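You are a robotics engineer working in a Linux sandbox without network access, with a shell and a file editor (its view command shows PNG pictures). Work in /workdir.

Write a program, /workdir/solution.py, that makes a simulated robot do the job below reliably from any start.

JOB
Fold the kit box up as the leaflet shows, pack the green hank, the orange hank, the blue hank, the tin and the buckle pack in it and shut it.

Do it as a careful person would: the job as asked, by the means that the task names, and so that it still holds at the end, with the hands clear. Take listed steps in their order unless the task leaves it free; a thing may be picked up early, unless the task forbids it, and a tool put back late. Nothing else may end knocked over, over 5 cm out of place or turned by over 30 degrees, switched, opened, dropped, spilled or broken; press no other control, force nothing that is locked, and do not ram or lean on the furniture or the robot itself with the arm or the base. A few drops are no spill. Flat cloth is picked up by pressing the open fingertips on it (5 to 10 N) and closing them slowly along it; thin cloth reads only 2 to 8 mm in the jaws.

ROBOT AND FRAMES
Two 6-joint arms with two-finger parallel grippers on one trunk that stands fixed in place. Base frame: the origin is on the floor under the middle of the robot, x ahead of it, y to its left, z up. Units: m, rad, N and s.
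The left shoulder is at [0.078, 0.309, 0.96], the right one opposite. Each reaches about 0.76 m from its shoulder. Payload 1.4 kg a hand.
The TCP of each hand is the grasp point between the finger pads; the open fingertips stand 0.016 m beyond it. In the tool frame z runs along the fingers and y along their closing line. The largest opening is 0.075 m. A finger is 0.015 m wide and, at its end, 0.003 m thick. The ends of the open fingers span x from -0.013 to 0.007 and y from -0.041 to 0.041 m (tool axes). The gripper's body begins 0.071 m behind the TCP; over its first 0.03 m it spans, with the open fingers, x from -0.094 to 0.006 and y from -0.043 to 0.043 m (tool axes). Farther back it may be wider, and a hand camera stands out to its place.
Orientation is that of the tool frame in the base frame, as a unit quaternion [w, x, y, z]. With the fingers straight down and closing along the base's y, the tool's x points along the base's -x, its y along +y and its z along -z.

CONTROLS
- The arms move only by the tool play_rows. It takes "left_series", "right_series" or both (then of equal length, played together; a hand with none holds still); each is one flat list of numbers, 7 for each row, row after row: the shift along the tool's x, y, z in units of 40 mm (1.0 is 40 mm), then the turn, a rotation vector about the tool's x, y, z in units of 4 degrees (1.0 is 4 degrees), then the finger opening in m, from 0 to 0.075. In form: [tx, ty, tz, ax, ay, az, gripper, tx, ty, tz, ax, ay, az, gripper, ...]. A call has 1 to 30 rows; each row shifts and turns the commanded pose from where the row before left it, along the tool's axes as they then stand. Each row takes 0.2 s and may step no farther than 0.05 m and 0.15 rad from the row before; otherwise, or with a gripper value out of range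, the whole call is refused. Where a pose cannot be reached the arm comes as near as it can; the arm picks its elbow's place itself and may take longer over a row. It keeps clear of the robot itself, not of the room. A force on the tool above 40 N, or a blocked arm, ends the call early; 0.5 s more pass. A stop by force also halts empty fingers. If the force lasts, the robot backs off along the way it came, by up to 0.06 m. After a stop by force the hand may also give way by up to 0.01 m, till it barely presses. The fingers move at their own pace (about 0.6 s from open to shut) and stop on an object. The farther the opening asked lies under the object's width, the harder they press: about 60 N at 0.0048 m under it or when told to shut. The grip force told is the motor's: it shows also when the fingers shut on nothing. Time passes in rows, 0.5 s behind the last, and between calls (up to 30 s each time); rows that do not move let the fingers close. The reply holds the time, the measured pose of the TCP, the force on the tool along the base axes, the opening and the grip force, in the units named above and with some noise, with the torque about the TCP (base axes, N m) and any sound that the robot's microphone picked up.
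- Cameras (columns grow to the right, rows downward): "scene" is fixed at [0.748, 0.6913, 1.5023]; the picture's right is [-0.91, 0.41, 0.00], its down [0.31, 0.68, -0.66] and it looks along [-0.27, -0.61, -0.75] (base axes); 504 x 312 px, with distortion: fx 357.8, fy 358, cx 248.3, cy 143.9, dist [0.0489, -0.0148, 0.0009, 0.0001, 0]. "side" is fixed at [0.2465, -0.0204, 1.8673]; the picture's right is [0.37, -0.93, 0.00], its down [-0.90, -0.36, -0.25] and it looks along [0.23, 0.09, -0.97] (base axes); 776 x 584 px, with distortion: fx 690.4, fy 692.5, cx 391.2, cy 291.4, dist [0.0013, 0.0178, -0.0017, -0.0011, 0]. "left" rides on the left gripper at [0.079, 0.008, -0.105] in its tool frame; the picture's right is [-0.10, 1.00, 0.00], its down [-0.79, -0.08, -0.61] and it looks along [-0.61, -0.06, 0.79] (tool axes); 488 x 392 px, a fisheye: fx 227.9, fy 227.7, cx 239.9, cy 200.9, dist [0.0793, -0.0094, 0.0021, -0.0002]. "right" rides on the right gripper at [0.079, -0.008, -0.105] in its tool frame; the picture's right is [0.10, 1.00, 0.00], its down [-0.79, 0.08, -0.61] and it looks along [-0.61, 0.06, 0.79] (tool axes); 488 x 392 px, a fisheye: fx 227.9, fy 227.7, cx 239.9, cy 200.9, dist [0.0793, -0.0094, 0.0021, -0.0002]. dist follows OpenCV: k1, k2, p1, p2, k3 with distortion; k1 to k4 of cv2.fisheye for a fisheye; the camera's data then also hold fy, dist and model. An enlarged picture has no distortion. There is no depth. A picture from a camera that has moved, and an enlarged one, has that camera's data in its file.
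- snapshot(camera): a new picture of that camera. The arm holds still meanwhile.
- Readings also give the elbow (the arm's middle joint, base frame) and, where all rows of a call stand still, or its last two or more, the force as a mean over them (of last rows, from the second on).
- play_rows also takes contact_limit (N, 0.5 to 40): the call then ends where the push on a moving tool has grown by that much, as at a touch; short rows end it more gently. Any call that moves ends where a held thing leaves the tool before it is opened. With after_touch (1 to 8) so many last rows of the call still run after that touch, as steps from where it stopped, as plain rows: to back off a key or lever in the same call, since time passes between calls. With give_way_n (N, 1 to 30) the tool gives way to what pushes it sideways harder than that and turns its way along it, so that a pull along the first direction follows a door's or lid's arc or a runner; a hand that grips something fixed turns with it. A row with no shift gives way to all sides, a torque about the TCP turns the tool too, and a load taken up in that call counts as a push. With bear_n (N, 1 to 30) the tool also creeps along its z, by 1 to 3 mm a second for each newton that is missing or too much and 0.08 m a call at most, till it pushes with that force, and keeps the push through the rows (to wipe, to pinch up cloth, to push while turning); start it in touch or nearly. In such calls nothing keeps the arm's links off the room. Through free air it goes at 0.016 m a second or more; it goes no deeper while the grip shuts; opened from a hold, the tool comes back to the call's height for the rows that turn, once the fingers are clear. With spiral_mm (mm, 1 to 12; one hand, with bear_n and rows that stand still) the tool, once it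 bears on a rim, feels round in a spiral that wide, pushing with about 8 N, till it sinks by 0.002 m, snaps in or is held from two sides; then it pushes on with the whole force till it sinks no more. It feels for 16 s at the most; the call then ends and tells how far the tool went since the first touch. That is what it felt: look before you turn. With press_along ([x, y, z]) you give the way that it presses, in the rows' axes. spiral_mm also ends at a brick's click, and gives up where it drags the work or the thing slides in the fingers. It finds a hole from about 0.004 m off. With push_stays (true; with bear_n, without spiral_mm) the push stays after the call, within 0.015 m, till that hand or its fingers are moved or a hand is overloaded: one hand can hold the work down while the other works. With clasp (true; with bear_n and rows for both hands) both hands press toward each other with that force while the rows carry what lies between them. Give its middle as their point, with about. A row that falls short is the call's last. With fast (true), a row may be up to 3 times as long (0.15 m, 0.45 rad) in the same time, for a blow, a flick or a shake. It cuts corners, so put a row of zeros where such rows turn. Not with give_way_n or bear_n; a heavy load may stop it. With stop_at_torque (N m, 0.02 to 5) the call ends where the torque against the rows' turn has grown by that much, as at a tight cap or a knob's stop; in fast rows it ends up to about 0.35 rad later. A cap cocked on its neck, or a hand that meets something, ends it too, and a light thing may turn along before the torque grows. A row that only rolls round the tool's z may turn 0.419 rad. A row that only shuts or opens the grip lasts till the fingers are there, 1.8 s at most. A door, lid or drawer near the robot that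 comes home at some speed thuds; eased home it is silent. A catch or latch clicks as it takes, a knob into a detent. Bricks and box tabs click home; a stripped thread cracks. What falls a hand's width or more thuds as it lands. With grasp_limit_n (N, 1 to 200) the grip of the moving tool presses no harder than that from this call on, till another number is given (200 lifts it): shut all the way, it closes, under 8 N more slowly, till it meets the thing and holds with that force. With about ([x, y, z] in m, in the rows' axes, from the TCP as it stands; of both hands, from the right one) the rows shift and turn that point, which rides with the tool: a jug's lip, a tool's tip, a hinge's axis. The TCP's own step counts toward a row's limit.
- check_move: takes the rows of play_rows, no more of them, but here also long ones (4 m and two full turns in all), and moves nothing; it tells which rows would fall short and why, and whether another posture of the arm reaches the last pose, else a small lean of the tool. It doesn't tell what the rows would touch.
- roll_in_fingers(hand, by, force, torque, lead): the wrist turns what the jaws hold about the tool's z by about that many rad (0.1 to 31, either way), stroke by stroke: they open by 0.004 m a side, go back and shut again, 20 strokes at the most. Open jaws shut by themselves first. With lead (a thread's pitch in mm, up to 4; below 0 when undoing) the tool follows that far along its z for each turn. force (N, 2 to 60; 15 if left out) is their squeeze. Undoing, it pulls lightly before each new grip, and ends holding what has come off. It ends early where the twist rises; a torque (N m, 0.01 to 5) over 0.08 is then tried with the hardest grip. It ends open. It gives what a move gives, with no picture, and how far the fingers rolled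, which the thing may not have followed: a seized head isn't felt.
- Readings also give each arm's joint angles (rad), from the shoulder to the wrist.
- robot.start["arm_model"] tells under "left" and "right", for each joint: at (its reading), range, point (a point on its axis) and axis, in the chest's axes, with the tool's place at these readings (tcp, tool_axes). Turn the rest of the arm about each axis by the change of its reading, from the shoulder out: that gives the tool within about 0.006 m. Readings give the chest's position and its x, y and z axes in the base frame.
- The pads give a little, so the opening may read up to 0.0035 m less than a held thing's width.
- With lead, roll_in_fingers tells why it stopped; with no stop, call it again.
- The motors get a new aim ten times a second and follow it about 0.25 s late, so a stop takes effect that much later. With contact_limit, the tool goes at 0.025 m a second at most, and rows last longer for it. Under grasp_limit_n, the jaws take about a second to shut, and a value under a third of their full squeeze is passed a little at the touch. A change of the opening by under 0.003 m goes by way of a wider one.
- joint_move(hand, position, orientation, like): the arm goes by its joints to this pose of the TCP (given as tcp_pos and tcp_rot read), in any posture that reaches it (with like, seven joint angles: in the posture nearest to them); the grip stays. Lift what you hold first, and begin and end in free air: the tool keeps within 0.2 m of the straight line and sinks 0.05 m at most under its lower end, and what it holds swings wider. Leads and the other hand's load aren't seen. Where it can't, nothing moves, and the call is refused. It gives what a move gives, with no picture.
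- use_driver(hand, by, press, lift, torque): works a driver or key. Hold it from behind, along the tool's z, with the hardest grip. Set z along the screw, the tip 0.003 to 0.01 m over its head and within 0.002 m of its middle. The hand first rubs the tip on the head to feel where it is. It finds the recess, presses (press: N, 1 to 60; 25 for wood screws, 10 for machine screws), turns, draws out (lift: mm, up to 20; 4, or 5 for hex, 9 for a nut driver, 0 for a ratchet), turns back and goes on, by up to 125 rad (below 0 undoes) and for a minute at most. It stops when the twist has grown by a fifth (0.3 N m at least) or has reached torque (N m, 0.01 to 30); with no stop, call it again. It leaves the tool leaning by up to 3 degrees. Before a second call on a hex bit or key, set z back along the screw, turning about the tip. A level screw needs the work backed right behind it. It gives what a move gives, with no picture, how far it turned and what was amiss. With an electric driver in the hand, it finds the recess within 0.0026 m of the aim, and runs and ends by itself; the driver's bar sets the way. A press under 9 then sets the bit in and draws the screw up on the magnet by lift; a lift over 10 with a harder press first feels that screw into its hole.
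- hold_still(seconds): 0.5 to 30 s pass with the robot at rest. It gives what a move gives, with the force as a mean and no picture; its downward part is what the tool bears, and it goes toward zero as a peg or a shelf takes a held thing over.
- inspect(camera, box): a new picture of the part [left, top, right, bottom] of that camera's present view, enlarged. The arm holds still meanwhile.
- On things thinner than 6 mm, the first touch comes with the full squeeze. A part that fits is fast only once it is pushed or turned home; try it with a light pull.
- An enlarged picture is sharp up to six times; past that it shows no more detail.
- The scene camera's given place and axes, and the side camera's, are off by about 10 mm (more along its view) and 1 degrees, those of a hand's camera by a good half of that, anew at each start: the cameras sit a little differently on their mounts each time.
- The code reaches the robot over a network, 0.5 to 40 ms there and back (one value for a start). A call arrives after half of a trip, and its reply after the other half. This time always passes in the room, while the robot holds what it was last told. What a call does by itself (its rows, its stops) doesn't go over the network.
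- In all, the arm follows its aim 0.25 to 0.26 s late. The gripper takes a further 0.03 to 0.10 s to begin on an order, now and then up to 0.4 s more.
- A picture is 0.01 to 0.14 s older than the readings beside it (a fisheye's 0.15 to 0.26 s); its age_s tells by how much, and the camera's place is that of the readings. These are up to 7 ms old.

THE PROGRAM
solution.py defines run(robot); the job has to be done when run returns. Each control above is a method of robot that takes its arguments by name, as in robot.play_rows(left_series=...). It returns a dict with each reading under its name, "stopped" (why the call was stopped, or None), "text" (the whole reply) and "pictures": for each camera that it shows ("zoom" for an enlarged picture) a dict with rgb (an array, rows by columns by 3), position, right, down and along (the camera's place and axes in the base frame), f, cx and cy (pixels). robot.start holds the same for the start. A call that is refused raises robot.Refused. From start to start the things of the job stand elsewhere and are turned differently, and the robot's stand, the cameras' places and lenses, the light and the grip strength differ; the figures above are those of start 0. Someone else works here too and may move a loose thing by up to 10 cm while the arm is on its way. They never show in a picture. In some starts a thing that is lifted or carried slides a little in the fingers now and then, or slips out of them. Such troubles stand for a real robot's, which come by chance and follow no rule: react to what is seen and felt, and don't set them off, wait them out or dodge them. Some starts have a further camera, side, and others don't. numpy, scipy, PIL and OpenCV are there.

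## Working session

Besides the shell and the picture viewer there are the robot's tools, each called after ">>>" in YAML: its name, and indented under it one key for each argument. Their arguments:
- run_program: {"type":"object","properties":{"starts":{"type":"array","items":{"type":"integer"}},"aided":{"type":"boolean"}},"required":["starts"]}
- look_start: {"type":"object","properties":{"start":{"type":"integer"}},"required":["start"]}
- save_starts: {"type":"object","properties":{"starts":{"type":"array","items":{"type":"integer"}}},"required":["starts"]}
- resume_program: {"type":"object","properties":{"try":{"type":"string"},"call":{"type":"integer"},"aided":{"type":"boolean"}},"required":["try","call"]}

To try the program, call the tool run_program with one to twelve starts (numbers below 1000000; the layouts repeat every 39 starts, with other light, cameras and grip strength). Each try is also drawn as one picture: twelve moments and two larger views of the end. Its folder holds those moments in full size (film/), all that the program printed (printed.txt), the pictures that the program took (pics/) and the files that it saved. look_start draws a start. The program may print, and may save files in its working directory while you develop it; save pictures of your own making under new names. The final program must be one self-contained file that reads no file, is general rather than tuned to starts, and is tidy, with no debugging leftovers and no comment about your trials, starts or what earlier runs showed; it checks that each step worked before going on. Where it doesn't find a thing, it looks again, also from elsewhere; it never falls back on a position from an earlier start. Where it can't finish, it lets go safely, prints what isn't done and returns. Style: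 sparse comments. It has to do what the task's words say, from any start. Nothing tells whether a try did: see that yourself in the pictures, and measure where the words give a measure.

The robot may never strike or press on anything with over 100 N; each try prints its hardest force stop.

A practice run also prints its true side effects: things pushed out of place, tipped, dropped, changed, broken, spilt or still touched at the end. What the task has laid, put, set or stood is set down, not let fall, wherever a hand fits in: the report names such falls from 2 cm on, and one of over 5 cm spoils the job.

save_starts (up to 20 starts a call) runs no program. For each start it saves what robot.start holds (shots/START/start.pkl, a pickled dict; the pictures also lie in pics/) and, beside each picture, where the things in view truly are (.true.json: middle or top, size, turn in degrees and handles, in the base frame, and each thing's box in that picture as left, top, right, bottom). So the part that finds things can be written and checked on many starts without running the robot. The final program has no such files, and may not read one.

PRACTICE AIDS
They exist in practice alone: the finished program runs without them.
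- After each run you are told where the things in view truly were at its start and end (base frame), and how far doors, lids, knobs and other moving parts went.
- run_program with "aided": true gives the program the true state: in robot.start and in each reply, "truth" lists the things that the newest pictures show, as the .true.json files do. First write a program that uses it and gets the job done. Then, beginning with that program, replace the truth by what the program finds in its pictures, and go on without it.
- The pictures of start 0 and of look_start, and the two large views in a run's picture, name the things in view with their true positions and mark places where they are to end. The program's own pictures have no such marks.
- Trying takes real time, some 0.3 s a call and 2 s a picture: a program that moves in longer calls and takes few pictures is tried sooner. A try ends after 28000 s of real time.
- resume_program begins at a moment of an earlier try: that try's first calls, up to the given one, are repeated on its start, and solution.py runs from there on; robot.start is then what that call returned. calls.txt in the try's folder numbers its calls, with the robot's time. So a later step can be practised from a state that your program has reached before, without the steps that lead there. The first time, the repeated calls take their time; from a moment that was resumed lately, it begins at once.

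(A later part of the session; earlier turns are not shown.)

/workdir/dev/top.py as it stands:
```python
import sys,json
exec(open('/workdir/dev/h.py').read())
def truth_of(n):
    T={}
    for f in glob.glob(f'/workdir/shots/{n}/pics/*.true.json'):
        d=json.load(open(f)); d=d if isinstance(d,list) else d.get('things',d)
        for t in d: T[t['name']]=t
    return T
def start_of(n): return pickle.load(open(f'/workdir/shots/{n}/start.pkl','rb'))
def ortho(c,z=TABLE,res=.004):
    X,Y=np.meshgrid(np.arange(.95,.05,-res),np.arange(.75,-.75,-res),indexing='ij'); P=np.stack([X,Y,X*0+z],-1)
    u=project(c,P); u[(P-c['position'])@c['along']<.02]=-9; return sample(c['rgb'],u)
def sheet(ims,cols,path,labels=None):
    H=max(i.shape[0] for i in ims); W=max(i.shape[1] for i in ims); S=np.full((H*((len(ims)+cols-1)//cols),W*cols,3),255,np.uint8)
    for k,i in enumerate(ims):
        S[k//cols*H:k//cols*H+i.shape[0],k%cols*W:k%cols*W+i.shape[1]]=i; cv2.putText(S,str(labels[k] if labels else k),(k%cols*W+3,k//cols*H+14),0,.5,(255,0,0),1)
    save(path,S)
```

View /workdir/pics/a.png

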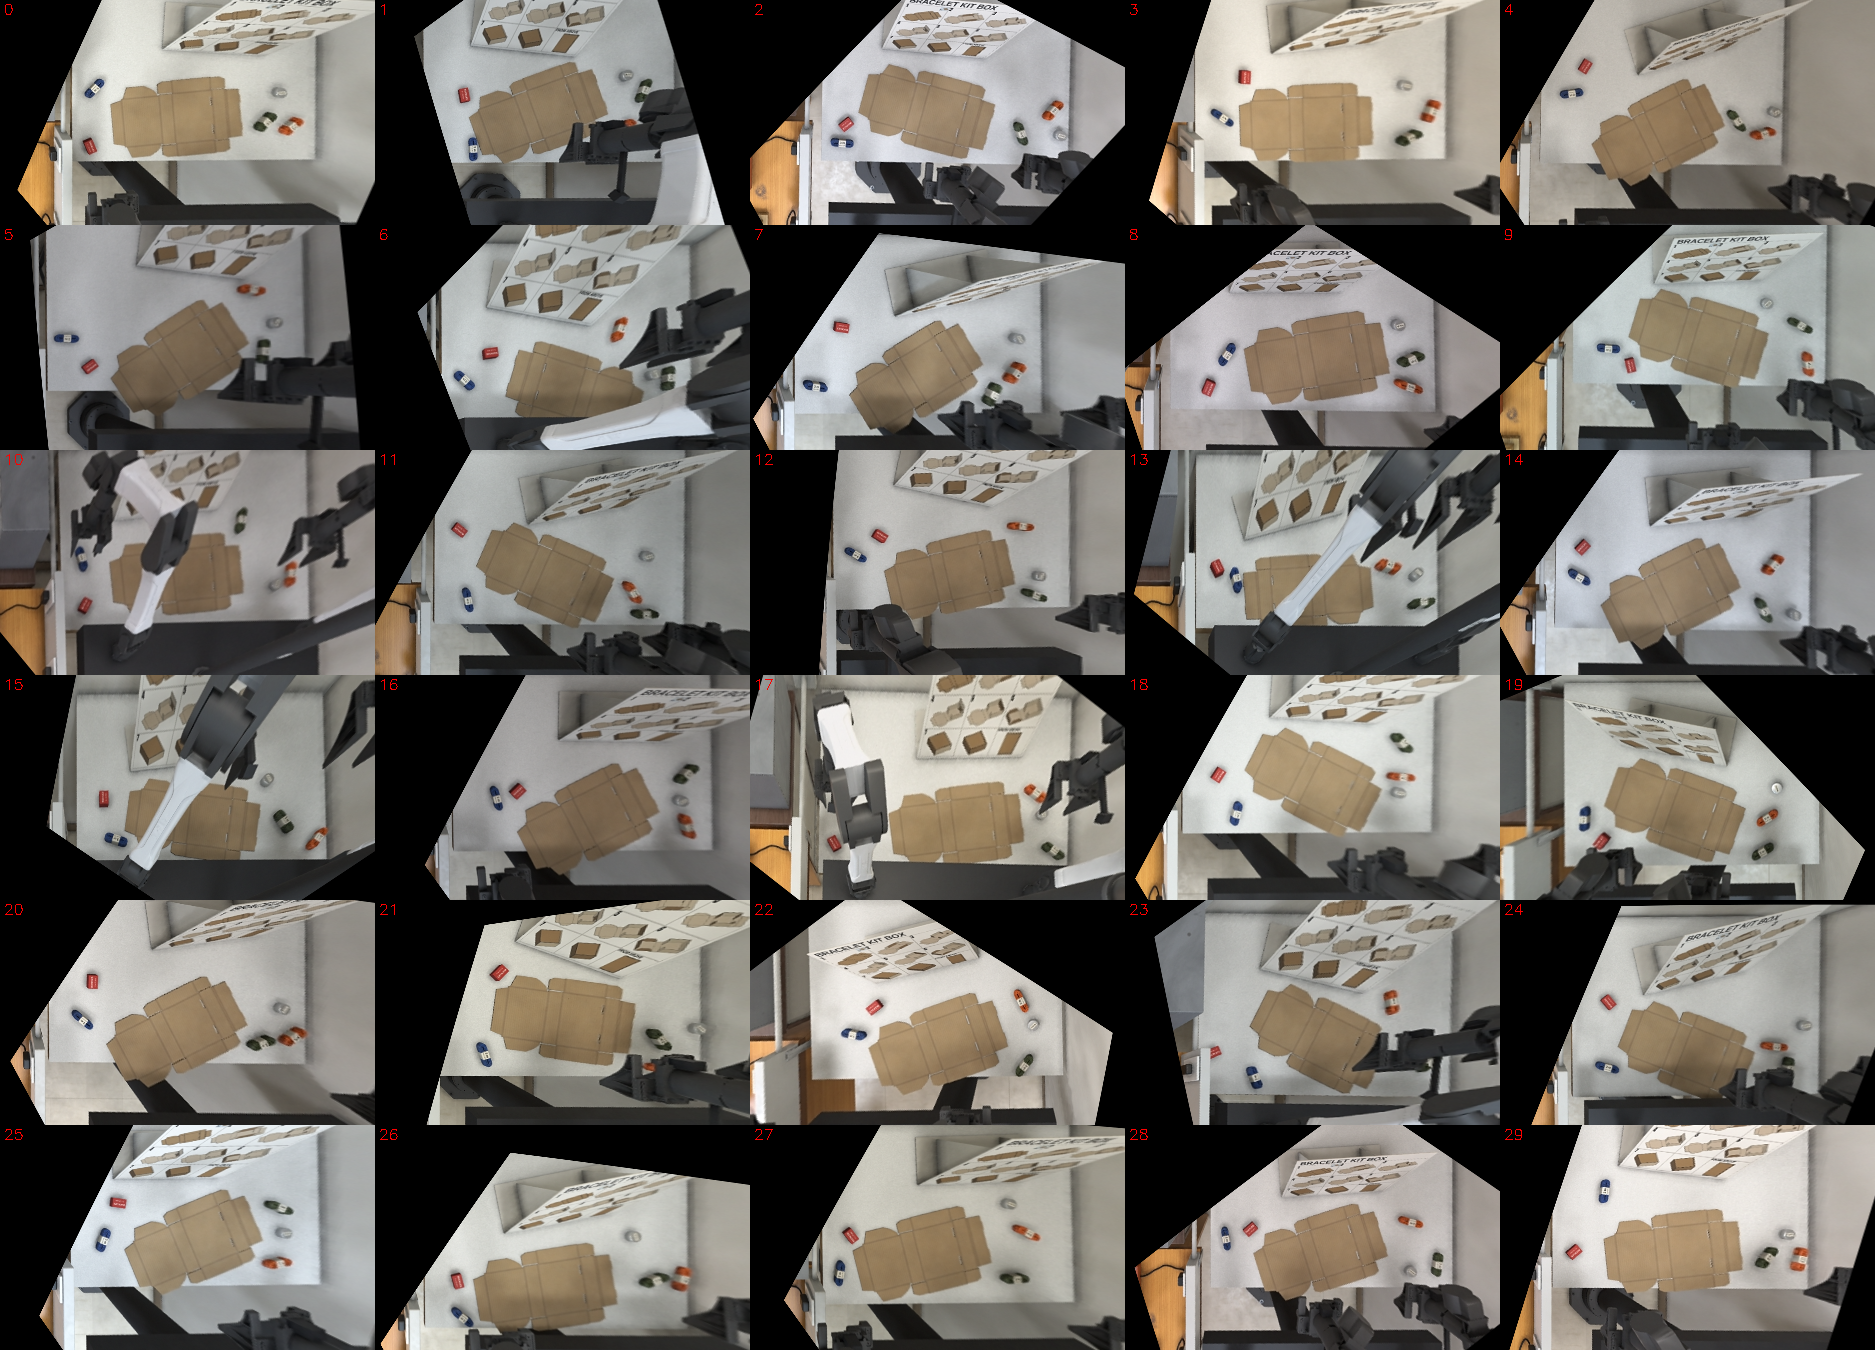

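```bash
cd /workdir; python3 - <<'EOF'
exec(open('/workdir/dev/top.py').read())
for n in range(0,39,3):
    s=start_of(n); print(n,s['left_tcp_pos'],s['right_tcp_pos'],np.round(s['left_tcp_rot'],2),s['chest position'],[ (k,p['rgb'].shape[:2]) for k,p in s['pictures'].items() if k in HANDS])
ns=[1,5,6,16,24,26]
sheet([start_of(n)['pictures'][h]['rgb'] for n in ns for h in HANDS],4,'/workdir/pics/a.png',[n for n in ns for h in HANDS])
EOF
```

```text
0 [0.2794, 0.4426, 0.9492] [0.2778, -0.1845, 1.0172] [-0. -0.  1.  0.] [-0.0001, 0.0, 0.9601] [('right', (392, 488)), ('left', (392, 488))]
3 [0.2858, 0.4274, 0.9506] [0.3244, -0.2252, 0.981] [-0.01 -0.    1.    0.  ] [-0.0, 0.0001, 0.9599] [('right', (392, 488)), ('left', (392, 488))]
6 [0.2666, 0.0536, 1.0068] [0.2809, -0.1798, 0.9971] [ 0.    0.    1.   -0.01] [0.0002, -0.0001, 0.9601] [('right', (392, 488)), ('left', (392, 488))]
9 [0.2667, 0.0644, 1.0014] [0.3574, -0.2335, 0.9514] [0. 0. 1. 0.] [-0.0, -0.0001, 0.96] [('right', (392, 488)), ('left', (392, 488))]
12 [0.2984, 0.4068, 0.9506] [0.3378, -0.2491, 0.9511] [-0.01 -0.    1.    0.01] [-0.0001, -0.0002, 0.9601] [('right', (392, 488)), ('left', (392, 488))]
15 [0.3248, 0.0703, 0.9528] [0.3216, -0.228, 1.0163] [-0.  0.  1. -0.] [-0.0, -0.0001, 0.9602] [('right', (392, 488)), ('left', (392, 488))]
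18 [0.3215, 0.0963, 0.9525] [0.3335, -0.2111, 0.9737] [0. 0. 1. 0.] [0.0, -0.0001, 0.96] [('right', (392, 488)), ('left', (392, 488))]
21 [0.3148, 0.1088, 0.9526] [0.3436, -0.1936, 0.9514] [ 0.  0.  1. -0.] [0.0002, 0.0002, 0.96] [('right', (392, 488)), ('left', (392, 488))]
24 [0.2676, 0.0482, 0.9768] [0.2922, -0.2655, 0.987] [-0.  0.  1. -0.] [-0.0001, -0.0, 0.9602] [('right', (392, 488)), ('left', (392, 488))]
27 [0.3327, 0.5151, 0.9534] [0.3416, -0.1971, 0.9526] [ 0.   -0.    1.    0.01] [-0.0001, -0.0001, 0.9598] [('right', (392, 488)), ('left', (392, 488))]
30 [0.3237, 0.0777, 0.9531] [0.3488, -0.1853, 0.9515] [ 0.    0.    1.   -0.01] [-0.0, 0.0002, 0.9601] [('right', (392, 488)), ('left', (392, 488))]
33 [0.2799, 0.4419, 1.017] [0.278, -0.1857, 1.0161] [ 0.   -0.    1.    0.01] [0.0, -0.0001, 0.9598] [('right', (392, 488)), ('left', (392, 488))]
36 [0.2879, 0.1721, 0.9834] [0.2998, -0.1491, 0.9907] [0. 0. 1. 0.] [0.0, -0.0, 0.96] [('right', (392, 488)), ('left', (392, 488))]
```

View /workdir/pics/a.png

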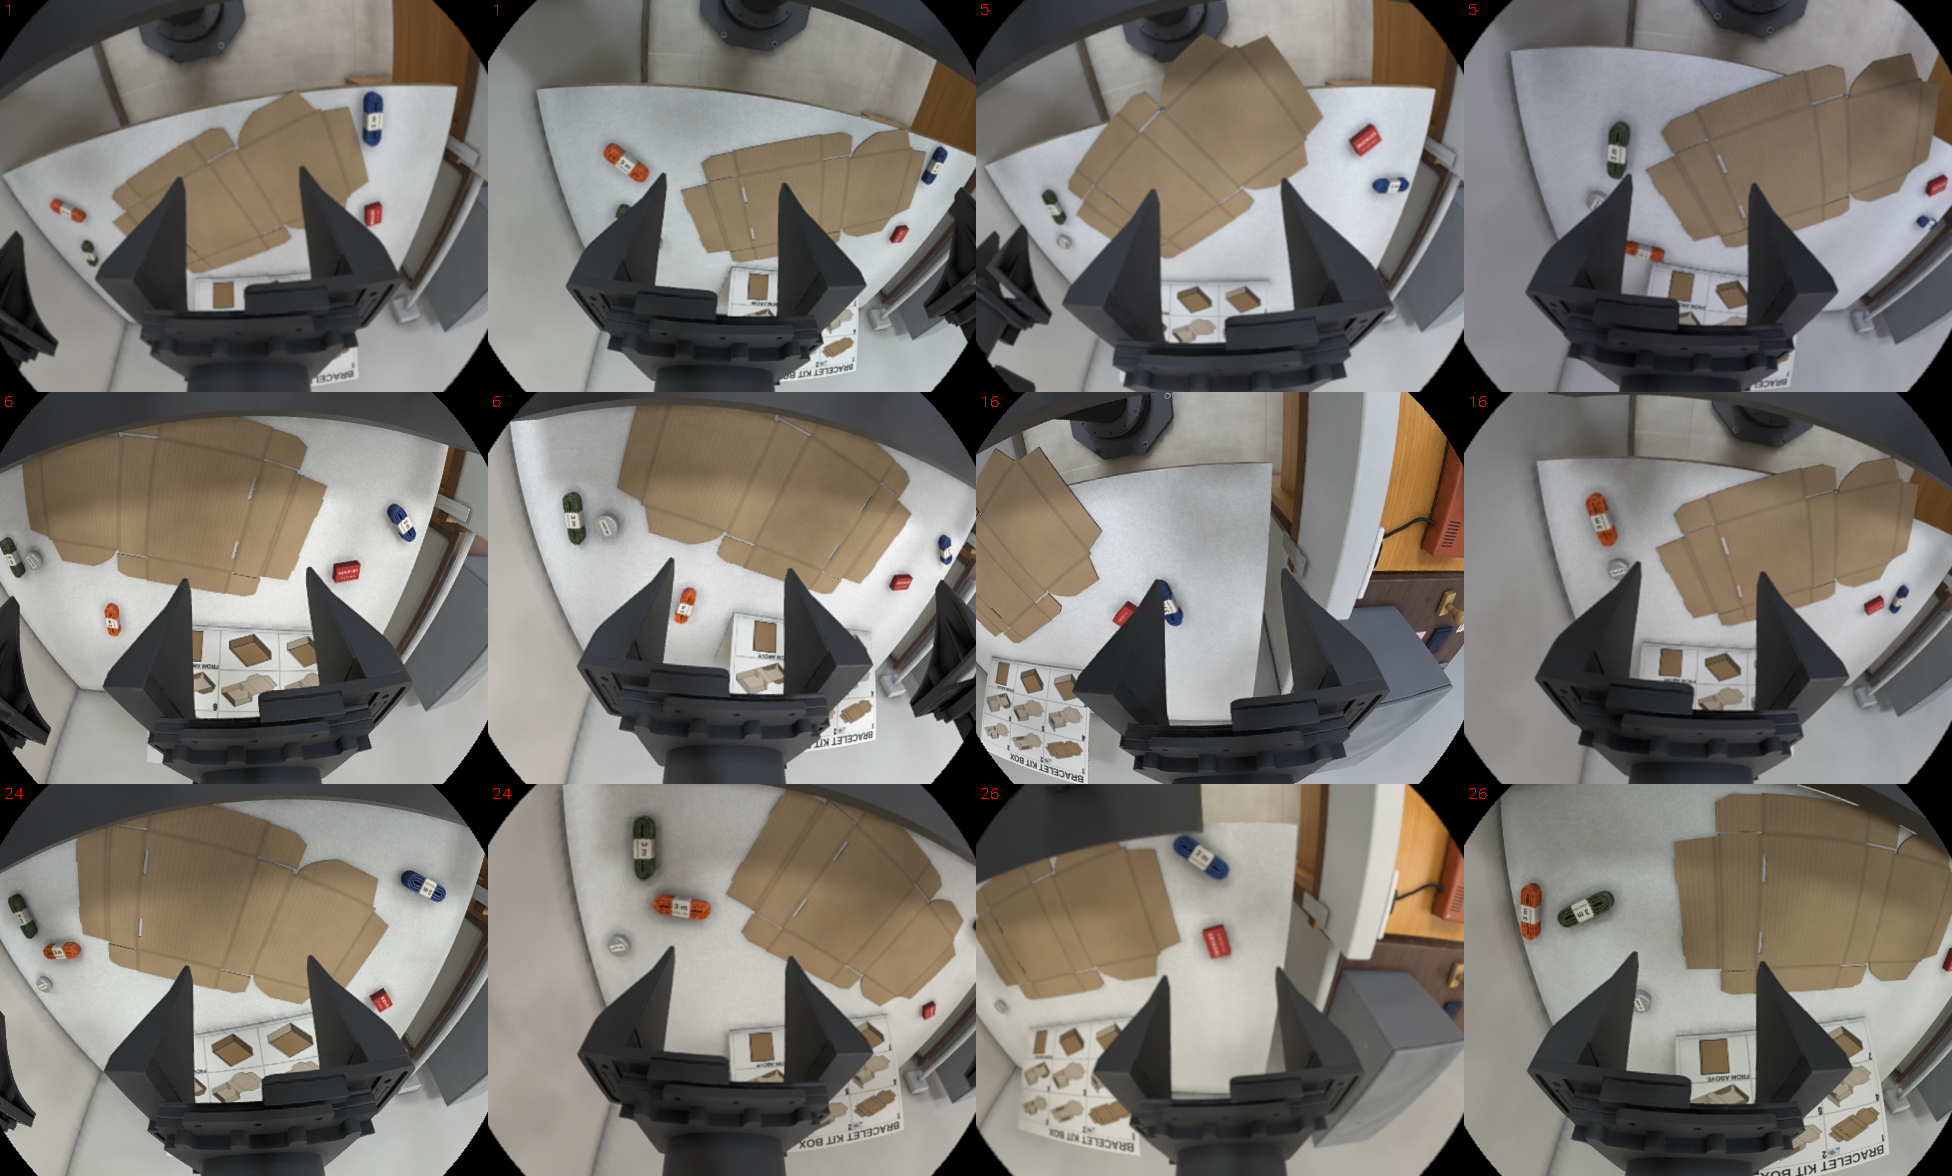

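```bash
cd /workdir; ls; wc -l src/* dev/*
```

```text
dev
pics
runs
shots
solution.py
src
start0
    184 src/a_geometry.py
    106 src/b_box.py
    293 src/c_world.py
    272 src/d_rig.py
    584 src/f_fold.py
      0 dev/__pycache__
     66 dev/base.py
    212 dev/core.py
     11 dev/dry.py
     71 dev/exp.py
     74 dev/h.py
      8 dev/last.py
      7 dev/ld.py
      4 dev/lg.sh
      3 dev/lib.py
     31 dev/mock.py
     75 dev/model.py
      7 dev/t1.py
     14 dev/t2.py
     22 dev/t3.py
     14 dev/t4.py
     20 dev/t5.py
      6 dev/t6.py
     11 dev/t7.py
     17 dev/top.py
   2112 total
```

```bash
cd /workdir; cat src/a_geometry.py src/b_box.py
```

```text
"""Folds the kit box, packs it and shuts it."""
import itertools
from collections import namedtuple
from contextlib import contextmanager
from functools import partial

import cv2
import numpy as np
from scipy.spatial.distance import cdist
from scipy.spatial.transform import Rotation

rad, deg, norm = np.radians, np.degrees, np.linalg.norm
EX, EY, EZ = np.eye(3)
HANDS = ("left", "right")
JOINTS = [0, 1, 3, 4, 5, 6]
TABLE = 0.74
TIP = 0.016
OPEN = 0.075


class Trouble(Exception):
    pass


class Stopped(Trouble):
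    pass


def mm(a):
    return np.array(a, float) / 1000


def unit(v):
    v = np.asarray(v, float)
    return v / (norm(v, axis=-1, keepdims=True) + 1e-12)


def skew(v):
    return np.array([[0, -v[2], v[1]], [v[2], 0, -v[0]], [-v[1], v[0], 0]])


def expm(v):
    return cv2.Rodrigues(np.asarray(v, float))[0]


def logm(R):
    return Rotation.from_matrix(R).as_rotvec()


def turn(axis, degrees):
    return expm(unit(axis) * rad(degrees))


def turns(axis, angles):
    K, a = skew(axis), np.asarray(angles)[..., None, None]
    return np.eye(3) + np.sin(a) * K + (1 - np.cos(a)) * (K @ K)


def axes(z, y):
    z = unit(z)
    y = unit(y - z * np.dot(y, z))
    return np.c_[np.cross(y, z), y, z]


def wrap(a):
    return (a + np.pi) % (2 * np.pi) - np.pi


def hand_spheres(width):
    """Centre and radius of the spheres that cover a hand, in its tool frame."""
    rows = [(x, y, -90, 27) for x in (-70, -18) for y in (-29, 29)]
    rows += [(-45, 0, -125, 36), (81, 0, -108, 26), (50, 0, -115, 14), (20, 0, -120, 12)]
    for x, y, z, r in ((-38, 12, -56, 17), (-10, 11, -45, 15), (-8, 5, -20, 12), (-4, 2, -3, 9), (-3, 1.5, 10, 6)):
        rows += [(x, side * (width * 500 + y), z, r) for side in (-1, 1)]
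    return mm(rows)


class Arm:
    """Kinematics of one arm as its motors read."""

    def __init__(self, model, chest):
        self.q0 = np.array(model["at"])[JOINTS]
        self.limits = np.array(model["range"])[JOINTS]
        self.points = np.array(model["point"])[JOINTS] + chest
        self.axes = unit(np.array(model["axis"])[JOINTS])
        self.p = np.array(model["tcp"]) + chest
        u, _, v = np.linalg.svd(np.array(model["tool_axes"]).T)
        self.R = u @ v
        P, A = self.points, self.axes
        self.out = unit(np.cross(A[1], EZ))
        self.wrist = P[5] + A[5] * (A[5] @ (P[4] - P[5]))
        fore = unit(P[3] - P[2])
        bow = P[2] + 0.06 * turn(A[1], -76) @ fore
        nose = unit(P[4] - self.wrist)
        self.body = [(1, P[1] + (P[2] - P[1]) * s, 0.042) for s in (0.3, 0.55, 0.8)]
        self.body += [(2, P[2], 0.055), (2, bow, 0.055)]
        self.body += [(2, bow + (P[3] - bow) * s, 0.038) for s in (0.25, 0.45, 0.65)]
        self.body += [(2, P[3] - fore * 0.028 + np.cross(fore, A[1]) * 0.045, 0.04), (2, P[3], 0.047)]
        self.body += [(3, self.wrist + nose * 0.068, 0.035), (3, (P[3] + self.wrist) / 2 + nose * 0.05, 0.034),
                      (4, self.wrist, 0.038)]

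    def fk(self, q, full=False):
        R, t, P, A = np.eye(3), np.zeros(3), [], []
        for point, axis, angle in zip(self.points, self.axes, q - self.q0):
            P.append(R @ point + t)
            A.append(R @ axis)
            E = expm(axis * angle)
            t, R = t + R @ (point - E @ point), R @ E
        pose = R @ self.p + t, R @ self.R
        return (*pose, np.array(P), np.array(A)) if full else pose

    def jacobian(self, q):
        p, R, P, A = self.fk(q, True)
        return p, R, np.vstack([np.cross(A, p - P).T, A.T])

    def ik(self, p, R):
        """Joint angles for many poses, and how far each stays inside the joints' ranges (rad)."""
        p, R = np.reshape(p, (-1, 3)), np.reshape(R, (-1, 3, 3))
        P, A = self.points, self.axes
        wrist = p + R @ (self.R.T @ (self.wrist - self.p)) - P[0]
        swing = wrap(np.arctan2(wrist[:, 1], wrist[:, 0]) - np.arctan2(self.out[1], self.out[0]))
        back = turns(EZ, -swing)
        M = back @ R @ self.R.T

        def flat(v):
            return v @ self.out + 1j * v[..., 2]

        z = M @ A[5]
        side = A[1] @ np.cross(A[4], A[5])
        d5 = (np.arcsin(np.clip(z @ A[1], -1, 1)) - np.arcsin(A[1] @ A[5])) * np.sign(side)
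        E5 = turns(A[4], d5)
        pitch = -np.angle(flat(z) / flat(E5 @ A[5]))
        rest = (turns(A[1], pitch) @ E5).transpose(0, 2, 1) @ M @ A[4]
        d6 = np.arctan2(np.cross(A[4], rest) @ A[5], rest @ A[4])
        goal = flat(np.einsum("nij,nj->ni", back, wrist) + P[0] - P[1]) - flat(self.wrist - P[3]) * np.exp(-1j * pitch)
        upper, fore = flat(P[2] - P[1]), flat(P[3] - P[2])
        cos = (abs(goal) ** 2 - abs(upper) ** 2 - abs(fore) ** 2) / (2 * abs(upper) * abs(fore))
        d3 = np.arccos(cos.clip(-1, 1)) + np.angle(fore / upper)
        d2 = -np.angle(goal / (upper + fore * np.exp(-1j * d3)))
        middle = self.limits.mean(1)
        q = middle + wrap(self.q0 + np.c_[swing * A[0][2], d2, d3, pitch - d2 - d3, d5, d6] - middle)
        room = np.minimum(q - self.limits[:, 0], self.limits[:, 1] - q).min(1)
        return q, np.minimum(room, np.where(cos < 1, np.arccos(cos.clip(-1, 1)), 1 - cos) - 0.3)

    def refine(self, p, R, q):
        for _ in range(20):
            a, B, J = self.jacobian(q)
            miss = np.r_[p - a, 0.2 * logm(R @ B.T)]
            if norm(miss) < 5e-5:
                break
            J[3:] *= 0.2
            q = q + J.T @ np.linalg.solve(J @ J.T + 1e-4 * np.eye(6), miss)
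        return q

    def spheres(self, Q, width=OPEN):
        """Centres (pose, sphere, 3) and radii of the spheres that cover the arm and its hand."""
        Q = np.reshape(Q, (-1, 6)) - self.q0
        R, t, links = np.eye(3), np.zeros(3), []
        for point, axis, angles in zip(self.points, self.axes, Q.T):
            E = turns(axis, angles)
            t, R = t + (R @ (point - E @ point)[..., None])[..., 0], R @ E
            links.append((R, t))
        hand = hand_spheres(width)
        parts = self.body + [(5, self.p + self.R @ s[:3], s[3]) for s in hand]
        return np.stack([links[k][0] @ c + links[k][1] for k, c, _ in parts], 1), np.array([r for *_, r in parts])


def project(camera, points):
    view = np.array([camera["right"], camera["down"], camera["along"]])
    x, y, z = np.moveaxis((np.asarray(points, float) - camera["position"]) @ view.T, -1, 0)
    k = camera.get("dist")
    if camera.get("model") == "fisheye":
        r = np.hypot(x, y) + 1e-12
        a = np.arctan2(r, z)
        scale = a * np.polyval([k[3], k[2], k[1], k[0], 1], a * a) / r
        u, v = x * scale, y * scale
    else:
        u, v = x / np.maximum(z, 1e-3), y / np.maximum(z, 1e-3)
        if k is not None:
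            r2 = np.minimum(u * u + v * v, 2)
            g = np.polyval([k[4], k[1], k[0], 1], r2)
            u, v = (u * g + 2 * k[2] * u * v + k[3] * (r2 + 2 * u * u),
                    v * g + k[2] * (r2 + 2 * v * v) + 2 * k[3] * u * v)
    return np.stack([camera["f"] * u + camera["cx"], camera.get("fy", camera["f"]) * v + camera["cy"]], -1)


# The blank, in its own frame: the origin under the middle of the base, y toward the lid.
CARD = 0.003
Panel = namedtuple("Panel", "parent pivot axis outline")


def cut_panels():
    def panel(parent, pivot, axis, outline):
        return Panel(parent, np.r_[mm(pivot), CARD / 2], np.r_[axis, 0.0], mm(outline))

    def mirrored(half):
        return half + [(-x, y) for x, y in half[::-1]]

    tabs = [(39, -193), (41, -196), (71, -196), (73, -193), (96, -193), (98.6, -141.4)]
    panels = {
        "base": panel(None, (0, 0), (0, 0), mirrored([(101.5, -81.5), (101.5, 81.5)])),
        "front wall": panel("base", (0, -81.5), (-1, 0), mirrored([(103, -135.5), (103, -81.5)])),
        "wall top": panel("front wall", (0, -134.5), (-1, 0), mirrored([(98.6, -141.4), (98.8, -134.5)])),
        "inner wall": panel("wall top", (0, -141.4), (-1, 0), mirrored(tabs)),
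        "back wall": panel("base", (0, 81.5), (1, 0), mirrored([(101.5, 81.5), (101.5, 135.5)])),
        "lid": panel("back wall", (0, 134.5), (1, 0), mirrored([(98, 134.5), (98, 289)])),
        "flap": panel("lid", (0, 287.6), (1, 0), mirrored([(92.6, 287.6), (80.6, 333)]))}
    side = np.array([(101.5, -79), (154.5, -79), (154.5, 79), (101.5, 79)])
    ear = np.array([(105, 78.3), (153, 78.3), (153, 118.5), (143, 138.2), (105, 138.2)])
    wing = np.array([(97, 141.3), (106, 143), (115.2, 149), (124.5, 159.5), (133.3, 173.5), (142, 190.8),
                     (142, 263.9), (97, 281)])
    for s, word in ((-1, "left"), (1, "right")):
        panels[f"{word} side"] = panel("base", (s * 101.5, 0), (0, -s), side * [s, 1])
        panels[f"{word} front ear"] = panel(f"{word} side", (0, -78.3), (-1, 0), ear * [s, -1])
        panels[f"{word} back ear"] = panel(f"{word} side", (0, 78.3), (1, 0), ear * [s, 1])
        panels[f"{word} wing"] = panel("lid", (s * 97, 0), (0, -s), wing * [s, 1])
    return panels


def rim(outline, step=0.006):
    """Points along an outline, each with its outward direction."""
    ends = np.roll(outline, -1, 0)
    sense = np.sign(np.sum(outline[:, 0] * ends[:, 1] - outline[:, 1] * ends[:, 0]))
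    rows = []
    for a, b in zip(outline, ends):
        length, d = norm(b - a), unit(b - a)
        if length > 0.008:
            n = max(1, int(length / step))
            along = 0.002 + (np.arange(n) + 0.5) / n * (length - 0.004)
            rows += [(*(a + d * s), sense * d[1], -sense * d[0]) for s in along]
    return np.array(rows)


def ring(outline, step=0.03):
    sides = zip(outline, np.roll(outline, -1, 0))
    points = np.vstack([np.linspace(a, b, int(norm(b - a) / step) + 1, endpoint=False) for a, b in sides])
    return np.c_[points, np.full(len(points), CARD / 2)]


PANELS = cut_panels()
CREASES = list(PANELS)[1:]
RIMS = {name: rim(p.outline) for name, p in PANELS.items()}
RINGS = {name: ring(p.outline) for name, p in PANELS.items()}
HULLS = {name: cv2.convexHull(p.outline.astype(np.float32))[:, 0].astype(float) for name, p in PANELS.items()}


def fold(angles, R=np.eye(3), t=np.zeros(3)):
    """Each panel's turn and shift for these crease angles (degrees), with the base at R, t."""
    places = {"base": (R, t)}
    for name in CREASES:
        panel = PANELS[name]
        R, t = places[panel.parent]
        E = turn(panel.axis, angles.get(name, 0))
        places[name] = R @ E, t + R @ (panel.pivot - E @ panel.pivot)
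    return places


def inside(hull, points):
    d = np.roll(hull, -1, 0) - hull
    return (d[:, 0] * (points[:, None, 1] - hull[:, 1]) >= d[:, 1] * (points[:, None, 0] - hull[:, 0])).all(1)


def cast(places, eye, points):
    """The nearest panel on each ray from the eye through a point, and its distance as a share of the point's."""
    share, who = np.full(len(points), np.inf), np.full(len(points), -1)
    for i, (name, (R, t)) in enumerate(places.items()):
        e, rays = R.T @ (eye - t), (points - eye) @ R
        for z in (0, CARD):
            s = (z - e[2]) / (rays[:, 2] + 1e-12)
            hit = (s > 0) & (s < share) & inside(HULLS[name], e[:2] + s[:, None] * rays[:, :2])
            share[hit], who[hit] = s[hit], i
    return who, share


def slabs(places):
    """The panels as blocks: axes, middle and half sizes."""
    blocks = []
    for name, (R, t) in places.items():
        low, high = np.r_[PANELS[name].outline.min(0), 0], np.r_[PANELS[name].outline.max(0), CARD]
        blocks.append((R, R @ (low + high) / 2 + t, (high - low) / 2))
    return blocks


def gaps(blocks, centres, radii):
    """For each pose, the least gap between its spheres and the blocks."""
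    gap = np.full(len(centres), 1.0)
    for R, middle, half in blocks:
        d = abs((centres - middle) @ R) - half
        gap = np.minimum(gap, (norm(np.maximum(d, 0), axis=-1) + np.minimum(d.max(-1), 0) - radii).min(-1))
    return gap
```

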